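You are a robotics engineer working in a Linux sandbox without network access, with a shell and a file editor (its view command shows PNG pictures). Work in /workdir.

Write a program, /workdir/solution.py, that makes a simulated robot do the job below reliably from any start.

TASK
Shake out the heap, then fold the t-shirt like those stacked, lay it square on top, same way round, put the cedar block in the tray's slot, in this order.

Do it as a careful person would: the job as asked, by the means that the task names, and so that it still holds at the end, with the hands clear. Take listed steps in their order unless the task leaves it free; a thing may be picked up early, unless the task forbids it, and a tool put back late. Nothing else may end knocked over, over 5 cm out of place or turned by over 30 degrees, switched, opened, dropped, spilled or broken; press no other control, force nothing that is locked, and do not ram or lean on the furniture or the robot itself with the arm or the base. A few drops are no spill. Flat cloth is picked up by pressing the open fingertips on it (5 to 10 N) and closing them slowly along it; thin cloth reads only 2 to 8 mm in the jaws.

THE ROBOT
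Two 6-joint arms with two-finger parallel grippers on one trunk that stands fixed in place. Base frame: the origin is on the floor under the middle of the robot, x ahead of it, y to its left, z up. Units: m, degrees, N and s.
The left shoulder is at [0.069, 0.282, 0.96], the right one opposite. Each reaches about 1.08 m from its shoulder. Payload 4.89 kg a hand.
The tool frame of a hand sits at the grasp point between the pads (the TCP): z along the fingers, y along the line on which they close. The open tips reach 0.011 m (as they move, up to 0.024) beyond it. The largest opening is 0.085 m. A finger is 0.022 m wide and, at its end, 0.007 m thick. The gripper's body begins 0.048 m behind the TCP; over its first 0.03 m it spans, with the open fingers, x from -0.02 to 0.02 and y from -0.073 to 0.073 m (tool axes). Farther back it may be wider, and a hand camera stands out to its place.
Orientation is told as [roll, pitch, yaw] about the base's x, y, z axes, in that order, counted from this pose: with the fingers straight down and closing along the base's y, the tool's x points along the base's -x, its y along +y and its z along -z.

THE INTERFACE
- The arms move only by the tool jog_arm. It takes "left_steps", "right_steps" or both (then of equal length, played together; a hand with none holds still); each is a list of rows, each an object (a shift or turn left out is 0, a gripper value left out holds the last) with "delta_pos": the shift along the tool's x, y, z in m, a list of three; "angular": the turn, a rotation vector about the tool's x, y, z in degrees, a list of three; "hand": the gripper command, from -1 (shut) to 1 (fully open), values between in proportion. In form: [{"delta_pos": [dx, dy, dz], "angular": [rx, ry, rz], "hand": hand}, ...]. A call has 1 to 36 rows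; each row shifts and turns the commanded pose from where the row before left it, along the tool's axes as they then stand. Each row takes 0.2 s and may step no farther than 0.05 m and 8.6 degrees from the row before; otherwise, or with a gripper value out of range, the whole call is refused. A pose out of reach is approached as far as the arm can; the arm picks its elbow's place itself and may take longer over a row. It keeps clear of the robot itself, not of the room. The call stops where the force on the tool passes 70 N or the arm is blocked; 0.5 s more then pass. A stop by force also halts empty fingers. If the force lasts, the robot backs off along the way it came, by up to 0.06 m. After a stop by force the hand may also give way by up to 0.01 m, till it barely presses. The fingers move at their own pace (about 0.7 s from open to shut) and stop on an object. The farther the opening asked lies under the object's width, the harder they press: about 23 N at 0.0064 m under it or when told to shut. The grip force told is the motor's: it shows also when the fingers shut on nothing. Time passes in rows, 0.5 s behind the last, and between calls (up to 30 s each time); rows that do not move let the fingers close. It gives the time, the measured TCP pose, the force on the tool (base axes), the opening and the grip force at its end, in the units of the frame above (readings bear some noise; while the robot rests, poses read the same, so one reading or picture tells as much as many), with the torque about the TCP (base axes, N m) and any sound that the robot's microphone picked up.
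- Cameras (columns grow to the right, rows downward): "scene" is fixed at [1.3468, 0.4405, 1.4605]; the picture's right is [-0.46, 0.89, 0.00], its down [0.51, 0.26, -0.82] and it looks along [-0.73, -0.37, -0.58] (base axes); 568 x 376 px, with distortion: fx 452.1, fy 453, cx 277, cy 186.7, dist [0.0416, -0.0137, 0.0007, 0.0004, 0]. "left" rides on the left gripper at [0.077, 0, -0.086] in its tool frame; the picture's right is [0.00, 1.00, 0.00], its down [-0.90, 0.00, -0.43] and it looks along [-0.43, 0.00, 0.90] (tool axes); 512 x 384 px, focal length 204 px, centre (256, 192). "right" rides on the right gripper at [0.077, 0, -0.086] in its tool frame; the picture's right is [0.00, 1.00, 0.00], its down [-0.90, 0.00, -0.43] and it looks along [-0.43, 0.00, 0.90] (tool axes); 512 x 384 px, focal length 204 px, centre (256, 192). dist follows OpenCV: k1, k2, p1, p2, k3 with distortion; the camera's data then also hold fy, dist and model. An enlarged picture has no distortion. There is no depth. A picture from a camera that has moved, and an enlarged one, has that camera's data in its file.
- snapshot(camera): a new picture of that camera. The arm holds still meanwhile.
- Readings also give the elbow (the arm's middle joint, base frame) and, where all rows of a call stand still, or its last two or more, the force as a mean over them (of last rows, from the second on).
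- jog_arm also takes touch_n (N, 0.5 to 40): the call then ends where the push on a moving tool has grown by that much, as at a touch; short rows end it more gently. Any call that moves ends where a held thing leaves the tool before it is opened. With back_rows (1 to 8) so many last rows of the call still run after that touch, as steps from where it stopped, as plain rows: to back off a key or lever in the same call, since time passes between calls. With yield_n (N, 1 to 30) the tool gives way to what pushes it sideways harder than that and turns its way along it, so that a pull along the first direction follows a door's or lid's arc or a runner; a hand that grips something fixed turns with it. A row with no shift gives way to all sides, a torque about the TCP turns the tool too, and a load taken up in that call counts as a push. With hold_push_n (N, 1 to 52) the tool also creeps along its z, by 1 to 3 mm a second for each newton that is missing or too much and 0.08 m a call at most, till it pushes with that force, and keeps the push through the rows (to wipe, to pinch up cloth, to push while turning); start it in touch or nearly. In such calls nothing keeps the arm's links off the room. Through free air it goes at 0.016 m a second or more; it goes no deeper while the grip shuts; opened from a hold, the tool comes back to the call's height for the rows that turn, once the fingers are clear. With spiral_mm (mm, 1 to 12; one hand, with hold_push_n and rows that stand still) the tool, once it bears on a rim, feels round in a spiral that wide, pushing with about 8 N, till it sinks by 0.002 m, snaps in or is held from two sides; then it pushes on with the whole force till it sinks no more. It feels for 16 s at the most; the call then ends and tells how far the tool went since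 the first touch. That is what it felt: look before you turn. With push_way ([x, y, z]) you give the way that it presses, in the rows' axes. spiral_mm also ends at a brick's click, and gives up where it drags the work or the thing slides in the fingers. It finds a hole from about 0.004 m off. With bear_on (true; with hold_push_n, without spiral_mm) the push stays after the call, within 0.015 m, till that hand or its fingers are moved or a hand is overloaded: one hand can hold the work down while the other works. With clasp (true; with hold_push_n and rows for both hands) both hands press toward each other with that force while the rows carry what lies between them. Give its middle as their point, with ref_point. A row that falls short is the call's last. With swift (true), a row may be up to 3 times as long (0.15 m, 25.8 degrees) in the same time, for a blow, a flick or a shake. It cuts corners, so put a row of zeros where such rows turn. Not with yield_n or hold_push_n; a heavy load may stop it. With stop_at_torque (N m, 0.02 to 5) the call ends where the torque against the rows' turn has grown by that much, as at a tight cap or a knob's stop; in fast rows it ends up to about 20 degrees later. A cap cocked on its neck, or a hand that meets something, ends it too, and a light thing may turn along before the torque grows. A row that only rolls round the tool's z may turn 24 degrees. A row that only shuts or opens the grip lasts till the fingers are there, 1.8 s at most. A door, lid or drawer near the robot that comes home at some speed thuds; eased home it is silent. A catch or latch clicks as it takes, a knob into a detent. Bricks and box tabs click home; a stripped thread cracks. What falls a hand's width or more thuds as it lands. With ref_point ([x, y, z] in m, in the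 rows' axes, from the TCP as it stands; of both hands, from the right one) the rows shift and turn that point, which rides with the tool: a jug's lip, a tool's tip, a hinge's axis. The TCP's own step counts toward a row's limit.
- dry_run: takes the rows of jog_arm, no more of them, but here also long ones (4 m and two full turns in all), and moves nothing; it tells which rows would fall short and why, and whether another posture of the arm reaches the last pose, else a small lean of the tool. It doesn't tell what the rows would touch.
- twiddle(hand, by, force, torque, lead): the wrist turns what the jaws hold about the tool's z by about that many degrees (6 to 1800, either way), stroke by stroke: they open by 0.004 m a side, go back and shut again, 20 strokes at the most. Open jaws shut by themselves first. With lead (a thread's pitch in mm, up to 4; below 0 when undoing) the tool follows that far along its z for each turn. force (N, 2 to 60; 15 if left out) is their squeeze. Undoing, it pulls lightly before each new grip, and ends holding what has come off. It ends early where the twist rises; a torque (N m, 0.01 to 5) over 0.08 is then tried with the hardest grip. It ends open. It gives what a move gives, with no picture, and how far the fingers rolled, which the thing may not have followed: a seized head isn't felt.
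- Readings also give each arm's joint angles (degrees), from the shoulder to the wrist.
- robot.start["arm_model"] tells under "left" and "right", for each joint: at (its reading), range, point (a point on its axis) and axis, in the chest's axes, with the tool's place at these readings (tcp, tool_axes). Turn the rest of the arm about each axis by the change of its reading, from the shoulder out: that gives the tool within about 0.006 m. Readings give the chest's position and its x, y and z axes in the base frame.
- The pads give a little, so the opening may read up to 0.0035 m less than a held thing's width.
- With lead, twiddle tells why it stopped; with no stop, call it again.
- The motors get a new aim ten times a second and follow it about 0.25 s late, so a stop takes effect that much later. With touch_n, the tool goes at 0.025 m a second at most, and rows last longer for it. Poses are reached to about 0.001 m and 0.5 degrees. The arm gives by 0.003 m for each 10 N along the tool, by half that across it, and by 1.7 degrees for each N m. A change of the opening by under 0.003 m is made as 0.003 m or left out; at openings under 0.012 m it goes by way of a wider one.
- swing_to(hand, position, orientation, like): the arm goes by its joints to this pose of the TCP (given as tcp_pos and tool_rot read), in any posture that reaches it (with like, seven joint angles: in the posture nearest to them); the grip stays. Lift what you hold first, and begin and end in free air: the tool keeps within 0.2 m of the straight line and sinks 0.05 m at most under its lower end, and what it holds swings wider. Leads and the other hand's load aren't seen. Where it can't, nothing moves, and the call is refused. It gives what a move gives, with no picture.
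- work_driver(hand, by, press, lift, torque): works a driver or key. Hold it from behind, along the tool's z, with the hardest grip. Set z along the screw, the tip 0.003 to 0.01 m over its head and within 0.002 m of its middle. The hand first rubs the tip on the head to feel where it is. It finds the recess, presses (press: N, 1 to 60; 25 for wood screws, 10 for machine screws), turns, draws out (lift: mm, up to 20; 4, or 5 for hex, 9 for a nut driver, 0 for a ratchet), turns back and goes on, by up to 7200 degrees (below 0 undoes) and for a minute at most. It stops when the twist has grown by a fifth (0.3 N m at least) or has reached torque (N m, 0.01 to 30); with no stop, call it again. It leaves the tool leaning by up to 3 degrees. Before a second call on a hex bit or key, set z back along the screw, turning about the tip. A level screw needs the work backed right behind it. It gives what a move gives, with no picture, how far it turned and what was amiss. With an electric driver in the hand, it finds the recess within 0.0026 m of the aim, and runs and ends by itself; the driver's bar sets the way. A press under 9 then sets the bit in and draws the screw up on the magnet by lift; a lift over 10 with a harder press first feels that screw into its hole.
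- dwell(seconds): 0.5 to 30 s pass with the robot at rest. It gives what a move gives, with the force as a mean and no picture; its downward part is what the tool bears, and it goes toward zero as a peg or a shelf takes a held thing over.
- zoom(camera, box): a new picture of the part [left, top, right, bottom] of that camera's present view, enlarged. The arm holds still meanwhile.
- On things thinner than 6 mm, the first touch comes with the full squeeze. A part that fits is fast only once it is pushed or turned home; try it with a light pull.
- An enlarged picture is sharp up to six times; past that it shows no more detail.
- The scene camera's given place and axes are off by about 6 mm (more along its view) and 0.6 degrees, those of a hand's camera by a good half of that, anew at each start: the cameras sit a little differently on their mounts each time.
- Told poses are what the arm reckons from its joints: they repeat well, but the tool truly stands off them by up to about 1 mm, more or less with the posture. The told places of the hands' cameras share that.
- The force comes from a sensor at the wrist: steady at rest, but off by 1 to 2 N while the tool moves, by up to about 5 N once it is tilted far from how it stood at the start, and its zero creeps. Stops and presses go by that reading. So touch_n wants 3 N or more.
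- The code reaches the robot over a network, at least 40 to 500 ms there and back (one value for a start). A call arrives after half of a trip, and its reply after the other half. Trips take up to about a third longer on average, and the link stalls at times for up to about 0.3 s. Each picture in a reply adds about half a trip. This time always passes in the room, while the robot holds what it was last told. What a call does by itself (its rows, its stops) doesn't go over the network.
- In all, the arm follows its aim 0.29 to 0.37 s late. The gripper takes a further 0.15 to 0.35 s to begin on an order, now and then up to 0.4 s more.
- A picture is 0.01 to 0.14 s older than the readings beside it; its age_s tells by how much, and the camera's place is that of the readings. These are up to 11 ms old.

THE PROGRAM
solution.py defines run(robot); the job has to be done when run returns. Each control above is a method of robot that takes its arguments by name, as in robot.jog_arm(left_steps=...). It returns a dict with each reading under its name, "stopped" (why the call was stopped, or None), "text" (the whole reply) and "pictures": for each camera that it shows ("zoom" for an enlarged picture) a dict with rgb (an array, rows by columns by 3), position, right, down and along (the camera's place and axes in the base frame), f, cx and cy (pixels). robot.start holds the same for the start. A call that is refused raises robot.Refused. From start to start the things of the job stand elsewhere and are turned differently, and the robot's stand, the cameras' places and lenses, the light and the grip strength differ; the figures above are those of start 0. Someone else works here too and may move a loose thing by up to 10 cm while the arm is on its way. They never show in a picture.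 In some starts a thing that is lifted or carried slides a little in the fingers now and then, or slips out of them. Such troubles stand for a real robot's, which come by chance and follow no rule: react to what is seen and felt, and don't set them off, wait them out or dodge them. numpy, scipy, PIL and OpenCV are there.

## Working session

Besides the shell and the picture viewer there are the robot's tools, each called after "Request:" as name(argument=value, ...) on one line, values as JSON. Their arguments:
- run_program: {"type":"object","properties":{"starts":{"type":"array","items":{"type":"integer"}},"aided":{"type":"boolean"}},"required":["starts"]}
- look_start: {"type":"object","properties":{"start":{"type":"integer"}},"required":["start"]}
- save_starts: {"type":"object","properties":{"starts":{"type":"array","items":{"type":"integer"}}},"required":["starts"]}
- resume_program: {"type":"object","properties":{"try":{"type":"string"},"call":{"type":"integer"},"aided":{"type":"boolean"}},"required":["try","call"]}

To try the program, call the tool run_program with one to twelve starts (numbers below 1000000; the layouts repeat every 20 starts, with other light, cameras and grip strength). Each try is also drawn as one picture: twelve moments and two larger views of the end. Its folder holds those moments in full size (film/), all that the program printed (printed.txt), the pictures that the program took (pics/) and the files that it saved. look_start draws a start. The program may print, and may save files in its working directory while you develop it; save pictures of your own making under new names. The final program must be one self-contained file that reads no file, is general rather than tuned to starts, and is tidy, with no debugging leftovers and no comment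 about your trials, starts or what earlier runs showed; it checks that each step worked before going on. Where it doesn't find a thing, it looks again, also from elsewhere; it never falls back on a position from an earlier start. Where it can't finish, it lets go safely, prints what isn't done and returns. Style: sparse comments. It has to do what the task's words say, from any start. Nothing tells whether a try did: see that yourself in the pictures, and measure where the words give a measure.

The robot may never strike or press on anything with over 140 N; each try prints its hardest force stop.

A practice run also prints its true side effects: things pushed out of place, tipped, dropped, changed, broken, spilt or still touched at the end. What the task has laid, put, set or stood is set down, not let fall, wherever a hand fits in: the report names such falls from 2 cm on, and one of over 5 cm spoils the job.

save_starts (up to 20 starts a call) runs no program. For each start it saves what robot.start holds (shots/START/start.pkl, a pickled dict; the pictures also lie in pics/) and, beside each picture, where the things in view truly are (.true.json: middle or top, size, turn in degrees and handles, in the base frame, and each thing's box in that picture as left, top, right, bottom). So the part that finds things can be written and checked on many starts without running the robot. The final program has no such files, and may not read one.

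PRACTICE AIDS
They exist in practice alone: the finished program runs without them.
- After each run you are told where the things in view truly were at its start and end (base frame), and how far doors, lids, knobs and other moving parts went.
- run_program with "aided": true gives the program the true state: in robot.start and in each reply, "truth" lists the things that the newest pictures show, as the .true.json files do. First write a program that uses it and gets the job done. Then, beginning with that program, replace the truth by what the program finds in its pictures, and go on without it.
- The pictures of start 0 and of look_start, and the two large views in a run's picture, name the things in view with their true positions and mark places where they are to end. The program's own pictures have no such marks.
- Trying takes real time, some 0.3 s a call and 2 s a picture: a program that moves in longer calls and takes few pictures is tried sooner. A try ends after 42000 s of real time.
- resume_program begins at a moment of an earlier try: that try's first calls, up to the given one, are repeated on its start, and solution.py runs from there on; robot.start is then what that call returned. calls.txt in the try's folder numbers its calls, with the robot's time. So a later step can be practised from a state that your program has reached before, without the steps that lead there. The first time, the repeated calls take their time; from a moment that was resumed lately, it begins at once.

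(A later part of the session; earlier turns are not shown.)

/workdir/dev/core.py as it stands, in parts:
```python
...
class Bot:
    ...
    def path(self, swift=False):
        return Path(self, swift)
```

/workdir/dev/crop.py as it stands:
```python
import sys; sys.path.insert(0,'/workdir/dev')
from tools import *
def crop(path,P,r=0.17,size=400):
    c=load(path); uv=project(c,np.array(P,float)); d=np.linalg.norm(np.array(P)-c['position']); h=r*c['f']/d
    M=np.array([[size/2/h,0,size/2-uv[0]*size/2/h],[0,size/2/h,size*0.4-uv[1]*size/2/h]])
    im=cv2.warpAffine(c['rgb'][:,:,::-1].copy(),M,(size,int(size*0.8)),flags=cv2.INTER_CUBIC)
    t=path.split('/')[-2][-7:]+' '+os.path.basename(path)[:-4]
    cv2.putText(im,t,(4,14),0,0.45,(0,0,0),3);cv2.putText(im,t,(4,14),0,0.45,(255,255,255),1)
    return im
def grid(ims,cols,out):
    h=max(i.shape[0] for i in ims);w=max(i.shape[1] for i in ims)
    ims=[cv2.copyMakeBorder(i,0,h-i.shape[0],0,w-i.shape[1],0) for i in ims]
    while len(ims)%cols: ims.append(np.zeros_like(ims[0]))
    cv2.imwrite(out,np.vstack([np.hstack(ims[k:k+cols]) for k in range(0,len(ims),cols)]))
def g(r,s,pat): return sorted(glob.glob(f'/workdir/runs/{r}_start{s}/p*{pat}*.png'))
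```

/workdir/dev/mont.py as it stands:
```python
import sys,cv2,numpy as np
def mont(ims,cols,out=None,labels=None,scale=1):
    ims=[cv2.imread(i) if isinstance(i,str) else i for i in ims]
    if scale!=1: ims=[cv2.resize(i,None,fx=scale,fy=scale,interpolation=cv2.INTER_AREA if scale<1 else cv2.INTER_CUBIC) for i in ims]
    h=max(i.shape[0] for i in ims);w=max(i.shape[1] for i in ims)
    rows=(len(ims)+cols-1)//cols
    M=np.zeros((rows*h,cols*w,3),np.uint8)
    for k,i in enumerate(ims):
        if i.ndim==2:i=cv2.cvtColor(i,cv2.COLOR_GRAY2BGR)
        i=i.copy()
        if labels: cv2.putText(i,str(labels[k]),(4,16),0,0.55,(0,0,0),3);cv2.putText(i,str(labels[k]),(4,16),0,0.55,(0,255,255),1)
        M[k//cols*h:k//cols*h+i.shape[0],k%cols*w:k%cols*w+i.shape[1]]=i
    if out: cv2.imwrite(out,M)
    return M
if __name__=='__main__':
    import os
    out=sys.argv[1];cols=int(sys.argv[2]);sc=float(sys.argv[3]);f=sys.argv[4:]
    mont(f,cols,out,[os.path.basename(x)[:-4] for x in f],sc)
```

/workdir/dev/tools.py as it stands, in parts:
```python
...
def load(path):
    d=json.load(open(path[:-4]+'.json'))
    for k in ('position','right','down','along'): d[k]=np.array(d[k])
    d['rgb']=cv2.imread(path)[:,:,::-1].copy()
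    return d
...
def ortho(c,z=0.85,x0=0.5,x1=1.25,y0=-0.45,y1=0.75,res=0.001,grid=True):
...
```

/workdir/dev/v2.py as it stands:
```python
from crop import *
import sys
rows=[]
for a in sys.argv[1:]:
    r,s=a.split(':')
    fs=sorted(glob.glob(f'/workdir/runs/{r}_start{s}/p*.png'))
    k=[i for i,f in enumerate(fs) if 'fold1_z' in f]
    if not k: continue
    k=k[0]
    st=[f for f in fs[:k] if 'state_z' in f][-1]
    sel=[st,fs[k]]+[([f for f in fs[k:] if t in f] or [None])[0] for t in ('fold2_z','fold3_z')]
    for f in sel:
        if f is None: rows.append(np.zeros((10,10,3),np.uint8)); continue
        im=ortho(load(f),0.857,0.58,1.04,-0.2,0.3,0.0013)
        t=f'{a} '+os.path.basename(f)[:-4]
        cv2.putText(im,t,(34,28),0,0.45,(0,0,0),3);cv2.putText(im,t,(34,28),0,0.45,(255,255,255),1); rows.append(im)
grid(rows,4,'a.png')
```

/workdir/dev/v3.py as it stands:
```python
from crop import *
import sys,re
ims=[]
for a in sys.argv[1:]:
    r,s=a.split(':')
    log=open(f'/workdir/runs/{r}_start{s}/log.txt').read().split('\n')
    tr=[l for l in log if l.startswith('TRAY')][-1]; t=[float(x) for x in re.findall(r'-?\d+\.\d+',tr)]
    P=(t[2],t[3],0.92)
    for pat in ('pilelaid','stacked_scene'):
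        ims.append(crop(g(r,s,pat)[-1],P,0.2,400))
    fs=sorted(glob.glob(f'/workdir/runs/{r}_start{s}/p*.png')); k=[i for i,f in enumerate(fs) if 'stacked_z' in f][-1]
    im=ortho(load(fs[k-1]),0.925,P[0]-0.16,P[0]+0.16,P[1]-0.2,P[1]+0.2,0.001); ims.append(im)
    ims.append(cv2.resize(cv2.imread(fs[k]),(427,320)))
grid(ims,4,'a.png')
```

```bash
cd /workdir/runs; for s in 13 16 9 17 15 18; do echo "=== $s"; grep -E "^(STATE|TROUBLE|FOLD|TRAY|STACKED|   \[| \[)" 012_start$s/log.txt | head -16 | cut -c1-200 | sed 's/STATE misfit/S/' ; done; cd ../dev; cat > v4.py <<'E'
from crop import *
import sys
rows=[]
for a in sys.argv[1:]:
    r,s=a.split(':'); ims=[]
    for f in g(r,s,'state_z')[1:9]:
        im=ortho(load(f),0.857,0.56,1.04,-0.24,0.34,0.0024); t=f'{s} '+os.path.basename(f)[:3]
        cv2.putText(im,t,(34,28),0,0.45,(0,0,0),3);cv2.putText(im,t,(34,28),0,0.45,(255,255,255),1); ims.append(im)
    rows+=ims+[np.zeros((10,10,3),np.uint8)]*(8-len(ims))
grid(rows,8,'a.png')
E
python3 v4.py 012:13 012:16 012:9 012:17 012:15 012:18
```

```text
=== 13
S 32.788 area 0.022 flat True origin [0.684, -0.236] d [0.272, 0.962] front True sh False hem False off [0.259, 0.11, 0.127, 0.272] False
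S 3.834 area 0.077 flat False origin [0.461, 0.049] d [1.0, 0.004] front True sh False hem True off [0.099, 0.007, 0.005, 0.021] False
S 4.588 area 0.117 flat True origin [0.609, 0.051] d [1.0, -0.029] front False sh True hem True off [0.003, 0.009, 0.001, 0.009] True
FOLD sides [[-0.008, -0.01, -0.012, -0.015, -0.015, -0.023], [0.02, 0.019, 0.018, 0.014, 0.006, -0.004]] 0.395
FOLD would be refused
FOLD cross [0.189, 0.189] 0.95 -1.682
TRAY [-0.01, -0.196] ([0.755, 0.541], 1.0) ([0.759, 0.389], 0.5)
TRAY [-0.0, 0.0] ([0.745, 0.342], 0.5) ([0.748, 0.19], 0.0)
STACKED [-0.101, -0.099] [0.089, 0.101] [-0.101, -0.102] [0.101, 0.11] [0.0, 0.01] [0.407, 0.718, 0.67, 0.509] ([0.745, 0.342], 0.5) [0.199, 0.182]
=== 16
S 32.525 area 0.021 flat True origin [0.718, 0.183] d [-0.07, -0.998] front True sh False hem False off [0.086, 0.302, 0.225, 0.271] False
S 4.48 area 0.074 flat False origin [0.48, 0.049] d [0.996, 0.089] front False sh False hem True off [0.096, 0.006, 0.007, 0.013] False
S 7.339 area 0.112 flat True origin [0.606, 0.043] d [0.999, 0.041] front False sh True hem True off [0.005, 0.003, 0.007, 0.051] True
S 19.469 area 0.045 flat False origin [0.477, -0.3] d [0.417, 0.909] front True sh False hem False off [0.108, 0.007, 0.049, 0.053] False
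S 3.984 area 0.076 flat False origin [0.81, 0.202] d [-0.701, -0.714] front None sh True hem False off [0.003, 0.053, 0.097, 0.005] False
S 9.281 area 0.097 flat False origin [0.596, 0.044] d [1.0, -0.013] front True sh False hem True off [0.041, 0.005, 0.011, 0.095] False
S 11.85 area 0.099 flat False origin [0.614, 0.041] d [1.0, -0.019] front False sh False hem False off [0.017, 0.001, 0.013, 0.062] False
=== 9
S 33.253 area 0.022 flat True origin [1.006, 0.339] d [-0.347, -0.938] front True sh False hem False off [0.253, 0.115, 0.13, 0.218] False
S 4.843 area 0.077 flat False origin [0.486, 0.01] d [1.0, 0.005] front True sh False hem True off [0.106, 0.015, 0.005, 0.03] False
S 8.74 area 0.107 flat True origin [0.61, 0.034] d [0.995, 0.101] front False sh True hem True off [0.003, 0.012, 0.005, 0.058] True
S 6.221 area 0.108 flat False origin [0.618, -0.087] d [0.966, 0.258] front False sh True hem False off [0.001, 0.012, 0.003, 0.036] False
S 8.394 area 0.108 flat True origin [0.601, 0.052] d [1.0, 0.011] front False sh True hem True off [0.006, 0.005, 0.003, 0.051] True
S 21.563 area 0.046 flat False origin [0.727, -0.179] d [0.04, 0.999] front None sh False hem False off [0.017, 0.17, 0.064, 0.01] False
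S 13.61 area 0.053 flat False origin [0.752, -0.125] d [-0.621, 0.784] front None sh False hem False off [0.044, 0.005, 0.019, 0.041] False
=== 17
S 32.597 area 0.022 flat True origin [0.72, 0.186] d [-0.07, -0.998] front True sh False hem False off [0.082, 0.297, 0.22, 0.265] False
S 5.981 area 0.074 flat False origin [0.474, 0.07] d [0.998, 0.059] front False sh False hem True off [0.096, 0.006, 0.009, 0.027] False
S 5.503 area 0.115 flat True origin [0.6, 0.037] d [0.997, 0.072] front False sh True hem True off [0.001, 0.005, 0.005, 0.058] True
S 32.526 area 0.039 flat True origin [0.572, -0.316] d [0.995, 0.103] front True sh False hem False off [0.013, 0.262, 0.191, 0.184] False
S 13.729 area 0.054 flat False origin [0.716, 0.245] d [-0.53, -0.848] front None sh False hem False off [0.025, 0.025, 0.058, 0.022] False
S 16.035 area 0.049 flat False origin [0.778, 0.227] d [-0.662, -0.75] front None sh False hem False off [0.067, 0.006, 0.029, 0.078] False
=== 15
S 32.631 area 0.022 flat True origin [1.139, 0.173] d [-0.994, -0.108] front True sh False hem False off [0.248, 0.107, 0.131, 0.29] False
S 6.791 area 0.069 flat False origin [0.478, 0.075] d [1.0, 0.026] front False sh False hem True off [0.079, 0.009, 0.003, 0.045] False
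S 6.705 area 0.11 flat True origin [0.606, 0.035] d [0.998, 0.065] front False sh True hem True off [0.005, 0.009, 0.003, 0.057] True
S 22.331 area 0.044 flat False origin [0.832, -0.288] d [-0.138, 0.99] front False sh False hem False off [0.132, 0.01, 0.005, 0.021] False
S 3.667 area 0.074 flat False origin [0.843, -0.052] d [-0.771, 0.636] front None sh True hem False off [0.003, 0.052, 0.093, 0.003] False
S 10.802 area 0.105 flat False origin [0.602, 0.045] d [1.0, 0.026] front False sh True hem False off [0.007, 0.006, 0.025, 0.032] False
S 5.937 area 0.112 flat True origin [0.606, 0.045] d [0.999, 0.033] front False sh True hem True off [0.003, 0.005, 0.001, 0.038] True
S 30.525 area 0.036 flat True origin [0.576, -0.067] d [0.934, -0.358] front False sh False hem False off [0.015, 0.262, 0.166, 0.095] False
S 6.035 area 0.086 flat False origin [0.521, 0.075] d [0.995, -0.098] front True sh False hem True off [0.05, 0.007, 0.001, 0.01] False
=== 18
S 33.215 area 0.023 flat True origin [1.022, 0.328] d [-0.379, -0.925] front True sh False hem False off [0.251, 0.117, 0.134, 0.208] False
S 3.842 area 0.08 flat False origin [0.49, 0.04] d [0.997, -0.081] front True sh False hem True off [0.115, 0.002, 0.006, 0.012] False
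S 8.436 area 0.114 flat False origin [0.622, 0.046] d [1.0, 0.014] front False sh True hem False off [0.008, 0.023, 0.007, 0.008] False
S 5.979 area 0.112 flat True origin [0.606, 0.049] d [1.0, -0.006] front False sh True hem True off [0.017, 0.002, 0.001, 0.024] False
S 6.822 area 0.119 flat True origin [0.603, 0.054] d [1.0, 0.023] front False sh True hem True off [0.003, 0.003, 0.007, 0.054] True
S 4.939 area 0.114 flat True origin [0.599, -0.085] d [0.964, 0.267] front False sh True hem True off [0.003, 0.002, 0.001, 0.052] False
S 7.715 area 0.111 flat True origin [0.61, 0.04] d [0.998, 0.062] front False sh True hem True off [0.001, 0.005, 0.007, 0.058] True
S 3.76 area 0.111 flat False origin [0.613, -0.097] d [0.961, 0.275] front False sh True hem False off [0.003, 0.002, 0.003, 0.047] False
S 6.196 area 0.113 flat True origin [0.605, 0.048] d [1.0, -0.005] front False sh True hem True off [0.005, 0.005, 0.003, 0.041] True
TROUBLE the t-shirt is not in sight
TROUBLE the t-shirt is not in sight
TROUBLE the t-shirt is not in sight
TROUBLE the t-shirt is not in sight
TROUBLE the t-shirt is not in sight
TROUBLE the t-shirt is not in sight
TROUBLE the t-shirt is not in sight
```

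View /workdir/dev/a.png

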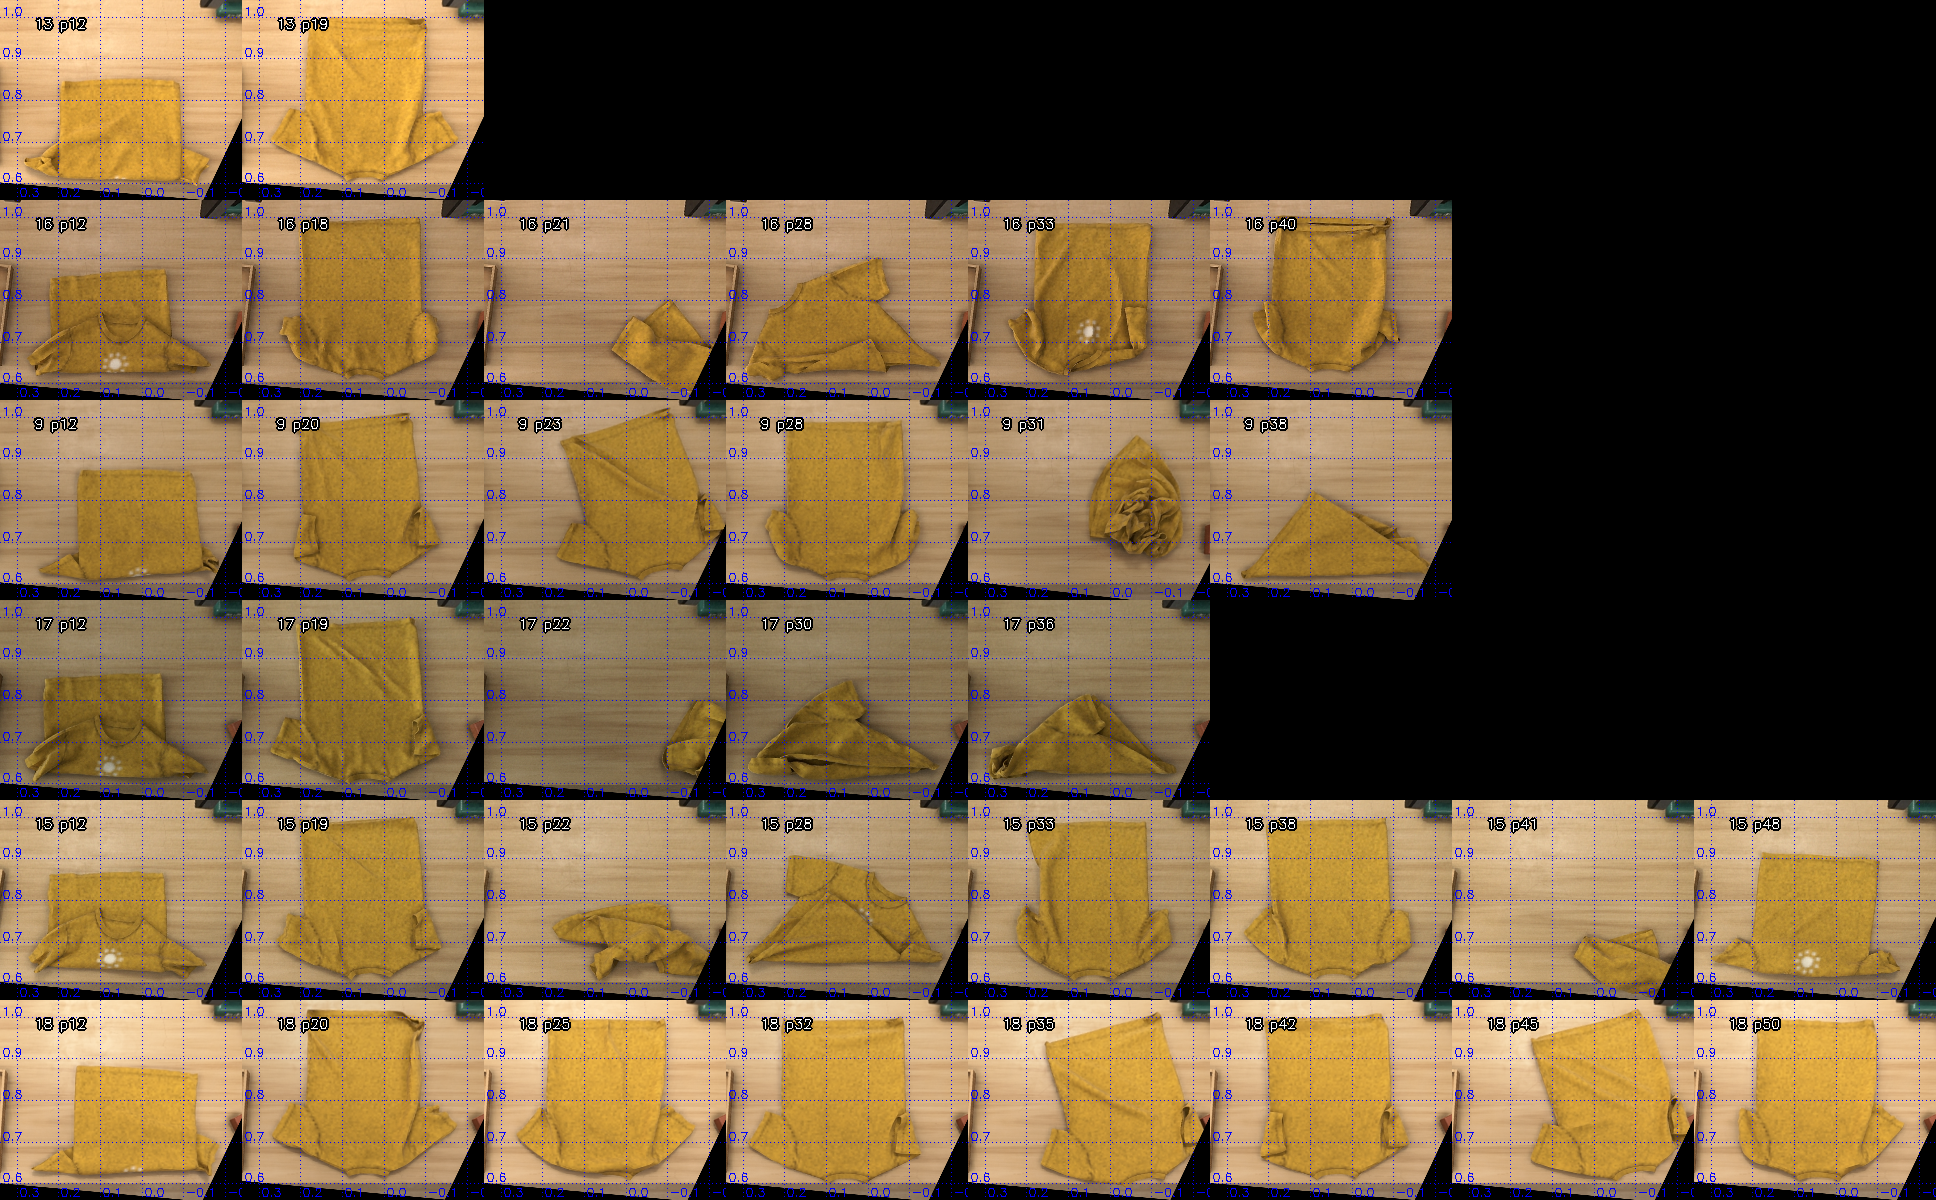

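```bash
cd /workdir/runs; for s in 16 9 18; do echo "=== $s"; grep -A7 -E "^STATE.*True$" 012_start$s/log.txt | grep -v "pic p\|^STATE" | cut -c1-230 | head -24; done; cd ../dev; python3 - <<'E'
import cv2,glob
from mont import mont
fs=[]
for s,ps in ((16,(19,20)),(9,(29,30)),(15,(39,40)),(18,(51,52))):
    for p in ps: fs+=glob.glob(f'/workdir/runs/012_start{s}/p{p}_*.png')
mont(fs,4,'a.png',[f[-28:-4] for f in fs],0.8)
E
```

```text
=== 16
#43 jog_arm n=23 t=99.3 real=125  {'swift': True} | l [0.72, 0.12, 1.25] [0, -5, -5] F[0.0, 0.1, -0.2] g0.0848 | r [0.6, -0.249, 1.18] [0, -10, 20] F[0.9, -0.4, -0.2] g0.0848
     T [[0.762, -0.016, 0.853], [0.801, -0.104, 0.856], [0.596, -0.321, 0.851], [0.637, -0.251, 0.879]] [0.615, -0.255, 0.882] 0.4 0.895
#47 jog_arm n=10 t=104.4 real=39  {'swift': True} | l [0.55, 0.35, 1.18] [0, 0, 0] F[-0.4, -0.3, -0.6] g0.0848 | r [0.687, 0.01, 0.879] [0, 0, 30] F[0.6, -0.2, 0.1] g0.0449
=== 9
#50 jog_arm n=23 t=125.0 real=69  {'swift': True} | l [0.72, 0.119, 1.249] [0, -5, -5] F[0.0, 0.6, 0.1] g0.0846 | r [0.599, -0.251, 1.18] [0, -10, 20] F[0.0, -0.1, -0.5] g0.0850
     T [[0.945, 0.151, 0.86], [1.015, -0.105, 0.869], [0.727, -0.193, 0.873], [0.663, 0.156, 0.857]] [0.632, -0.084, 0.852] 0.91 0.879
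#54 jog_arm n=8 t=129.6 real=15  {'swift': True} | l [0.643, 0.034, 0.878] [0, 0, -75] F[-0.5, 1.2, 1.3] g0.0343 | r [0.691, -0.18, 0.878] [0, 0, 105] F[-0.1, 0.3, 1.3] g0.0339
--
#66 jog_arm n=23 t=156.6 real=57 stopped in row 16 (left hand): the force on the tool passed  {'swift': True} | l [0.722, 0.255, 0.876] [0, -2, -90] F[1.0, 2.0, 2.0] g0.0452 | r [0.723, -0.12, 0.878] [0, -4, 92] F[0.4, -0.5, 0.7] 
     ! stops so far: 1, the hardest at 91 N
     ! stopped in row 16 (left hand): the force on the tool passed its limit at 91 N (the readings are from after the stop); the commanded pose is now the measured one
     T [[0.726, 0.044, 0.859], [0.954, -0.059, 0.852], [0.748, -0.152, 0.851], [0.722, -0.001, 0.87]] [0.708, -0.093, 0.902] 0.38 0.92
#67 jog_arm n=5 t=158.7 real=34  {'swift': True} | l [0.714, 0.106, 1.255] [-2, -5, -6] F[-0.5, 0.4, 1.0] g0.0850 | r [0.599, -0.249, 1.179] [0, -10, 20] F[-0.3, -0.3, 0.0] g0.0850
     ! stops so far: 1, the hardest at 91 N
     T [[0.726, 0.044, 0.86], [0.954, -0.059, 0.852], [0.742, -0.159, 0.851], [0.72, -0.003, 0.872]] [0.706, -0.096, 0.901] 0.39 0.923
=== 18
#77 jog_arm n=23 t=149.6 real=53  {'swift': True} | l [0.721, 0.122, 1.249] [0, -5, -5] F[-0.1, -0.1, 0.0] g0.0852 | r [0.6, -0.25, 1.179] [0, -10, 20] F[0.5, 0.0, 0.0] g0.0852
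     T [[0.934, 0.151, 0.864], [1.001, -0.106, 0.867], [0.698, -0.184, 0.866], [0.642, 0.154, 0.86]] [0.613, -0.082, 0.852] 0.94 0.882
#81 jog_arm n=8 t=153.8 real=29  {'swift': True} | l [0.928, 0.135, 0.882] [0, -15, -74] F[-0.5, -0.4, -0.3] g0.0343 | r [0.984, -0.125, 0.881] [0, -30, 60] F[1.3, -0.7, 0.8] g0.0336
--
#96 jog_arm n=23 t=183.2 real=82  {'swift': True} | l [0.72, 0.119, 1.25] [0, -5, -5] F[-1.3, 0.1, -0.5] g0.0852 | r [0.601, -0.25, 1.18] [0, -10, 20] F[0.2, -0.3, 0.0] g0.0852
     T [[0.944, 0.147, 0.862], [1.017, -0.103, 0.856], [0.717, -0.19, 0.875], [0.653, 0.141, 0.858]] [0.629, -0.098, 0.852] 0.9 0.884
#100 jog_arm n=8 t=187.2 real=39  {'swift': True} | l [0.632, 0.023, 0.878] [0, 0, -74] F[-0.8, 0.2, 0.5] g0.0343 | r [0.69, -0.189, 0.877] [0, 0, 106] F[0.7, 0.0, 0.7] g0.0341
--
#112 jog_arm n=23 t=212.3 real=99  {'swift': True} | l [0.721, 0.12, 1.249] [0, -5, -5] F[-1.0, -0.1, 0.1] g0.0847 | r [0.6, -0.248, 1.18] [0, -10, 20] F[0.2, -0.3, 0.2] g0.0852
     T [[0.56, -0.046, 0.005], [0.581, -0.038, 0.008], [0.592, -0.288, 0.025], [0.625, -0.144, 0.039]] [0.62, -0.291, 0.002] 0.31 0.077
#116 jog_arm n=3 t=214.8 real=12  {'swift': True} | l [0.74, 0.348, 1.249] [0, 0, 0] F[-0.3, 0.2, -0.7] g0.0847
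```

View /workdir/dev/a.png

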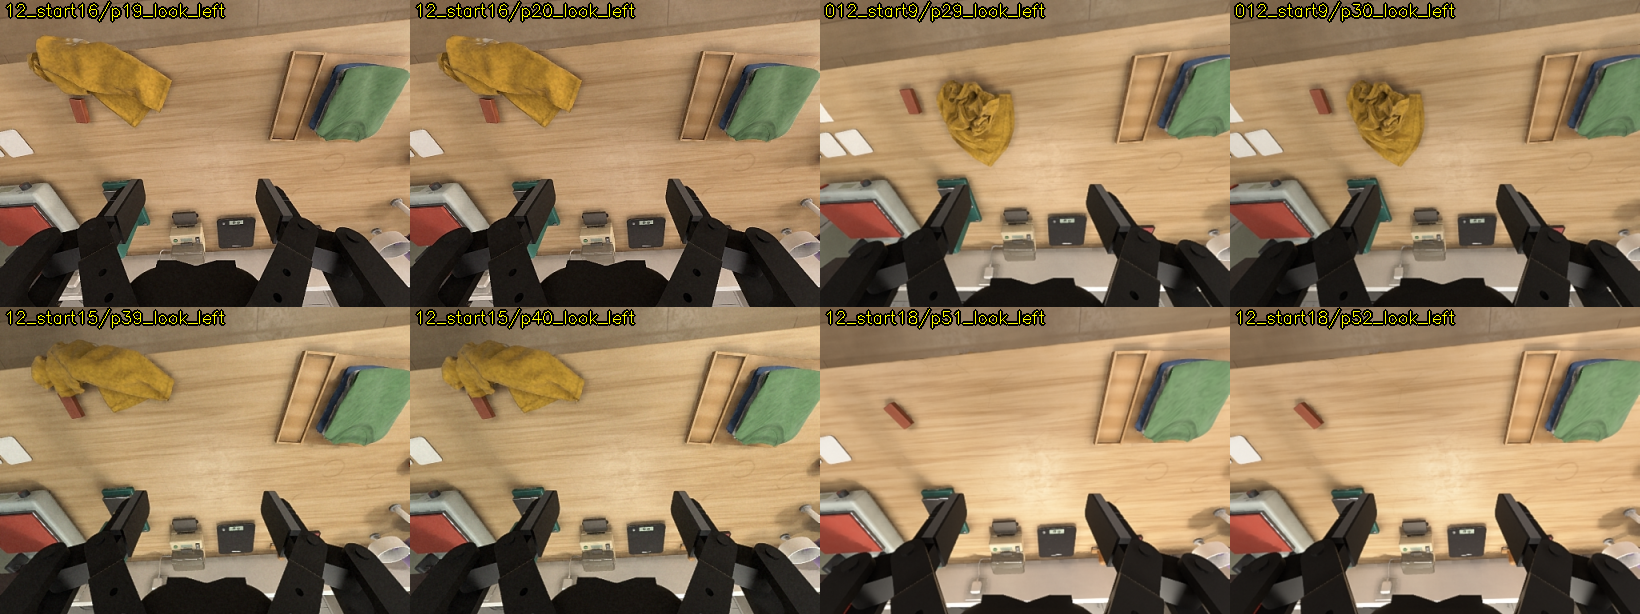

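```bash
cd /workdir/dev; python3 v2.py 012:13; cp a.png b.png; python3 v3.py 012:13; python3 - <<'E'
import cv2,numpy as np
from crop import *
a=cv2.imread('b.png'); b=cv2.imread('a.png')
c=np.hstack([crop(f,(0.8,0.05,0.88),0.25,500) for f in g('012',13,'over')])
grid([a,b,c],1,'a.png')
E
awk '/^STATE/{buf=""} {buf=buf"\n"$0} /^FOLD sides/{print buf; exit}' ../runs/012_start13/log.txt | cut -c1-250 | sed 's/real=[0-9]*//; s/{.swift.: True}/S/'
```

```text
STATE misfit 4.588 area 0.117 flat True origin [0.609, 0.051] d [1.0, -0.029] front False sh True hem True off [0.003, 0.009, 0.001, 0.009] True
   #48 pic p20_look_left
#49 jog_arm n=9 t=115.8   S | l [0.958, 0.171, 0.883] [0, -25, -2] F[-0.8, -0.7, -0.5] g0.0314 | r [0.706, 0.243, 0.882] [0, -30, 13] F[0.1, 0.3, -0.3] g0.0326
     T [[0.991, 0.191, 0.854], [0.976, -0.08, 0.872], [0.699, -0.164, 0.852], [0.696, 0.267, 0.851]] [0.617, 0.048, 0.852] 0.97 0.872
#50 jog_arm n=9 t=118.2    | l [0.958, 0.155, 0.879] [0, -25, -2] F[-0.9, 0.1, 4.0] g0.0030 | r [0.709, 0.228, 0.878] [0, -30, 13] F[-0.6, 1.4, 3.9] g0.0022
     T [[0.984, 0.169, 0.853], [0.976, -0.08, 0.872], [0.699, -0.164, 0.852], [0.704, 0.237, 0.85]] [0.618, 0.049, 0.852] 0.94 0.872
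#51 jog_arm n=9 t=120.8    | l [0.956, 0.069, 0.888] [0, -25, -2] F[-1.5, -1.1, 0.0] g0.0030 | r [0.706, 0.03, 0.883] [52, -31, -15] F[-0.9, -0.4, 2.4] g0.0019
     T [[0.985, 0.08, 0.861], [0.976, -0.08, 0.872], [0.699, -0.164, 0.852], [0.708, 0.064, 0.867]] [0.62, 0.051, 0.852] 0.73 0.882
   #52 pic p21_over_scene
#53 jog_arm n=11 t=124.4   S | l [0.722, 0.119, 1.251] [0, -5, -5] F[0.0, 0.1, -0.4] g0.0851 | r [0.6, -0.251, 1.179] [0, -10, 20] F[0.1, 0.0, -0.4] g0.0847
     T [[0.985, 0.043, 0.87], [0.976, -0.08, 0.872], [0.699, -0.164, 0.852], [0.701, 0.029, 0.875]] [0.62, 0.051, 0.852] 0.73 0.88
   #54 pic p22_look_left
   #55 pic p23_fold1_zleft
   #56 pic p24_look_left
#57 jog_arm n=8 t=127.3   S | l [0.702, -0.154, 0.881] [0, -35, -2] F[-0.7, -1.4, -0.6] g0.0314 | r [0.964, -0.1, 0.882] [0, -30, 28] F[-0.6, -0.1, -0.5] g0.0318
     T [[0.985, 0.043, 0.87], [0.977, -0.08, 0.87], [0.699, -0.164, 0.852], [0.701, 0.029, 0.875]] [0.62, 0.051, 0.852] 0.73 0.88
#58 jog_arm n=9 t=129.8    | l [0.702, -0.138, 0.878] [0, -35, -2] F[0.4, -2.2, 4.6] g0.0019 | r [0.957, -0.087, 0.878] [0, -30, 28] F[0.1, -1.6, 4.5] g0.0019
     T [[0.985, 0.043, 0.87], [0.977, -0.077, 0.865], [0.698, -0.139, 0.851], [0.701, 0.029, 0.875]] [0.62, 0.051, 0.852] 0.72 0.88
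#59 jog_arm n=11 t=133.4    | l [0.711, 0.064, 0.892] [-50, -24, 25] F[-0.9, -1.0, -2.5] g0.0015 | r [0.956, -0.012, 0.885] [0, -30, 28] F[-0.2, -0.3, 0.6] g0.0019
     T [[0.985, 0.044, 0.87], [0.976, -0.002, 0.872], [0.707, 0.044, 0.872], [0.701, 0.023, 0.868]] [0.62, 0.051, 0.852] 0.56 0.886
   #60 pic p25_over_scene
#61 jog_arm n=12 t=137.6   S | l [0.721, 0.122, 1.25] [0, -5, -5] F[-0.6, -0.3, 1.0] g0.0851 | r [0.602, -0.25, 1.181] [0, -10, 20] F[0.2, 0.2, -0.7] g0.0847
     T [[0.987, 0.048, 0.87], [0.981, 0.018, 0.864], [0.708, 0.047, 0.872], [0.703, 0.023, 0.868]] [0.621, 0.05, 0.852] 0.56 0.885
   #62 pic p26_look_left
FOLD sides [[-0.008, -0.01, -0.012, -0.015, -0.015, -0.023], [0.02, 0.019, 0.018, 0.014, 0.006, -0.004]] 0.395
```

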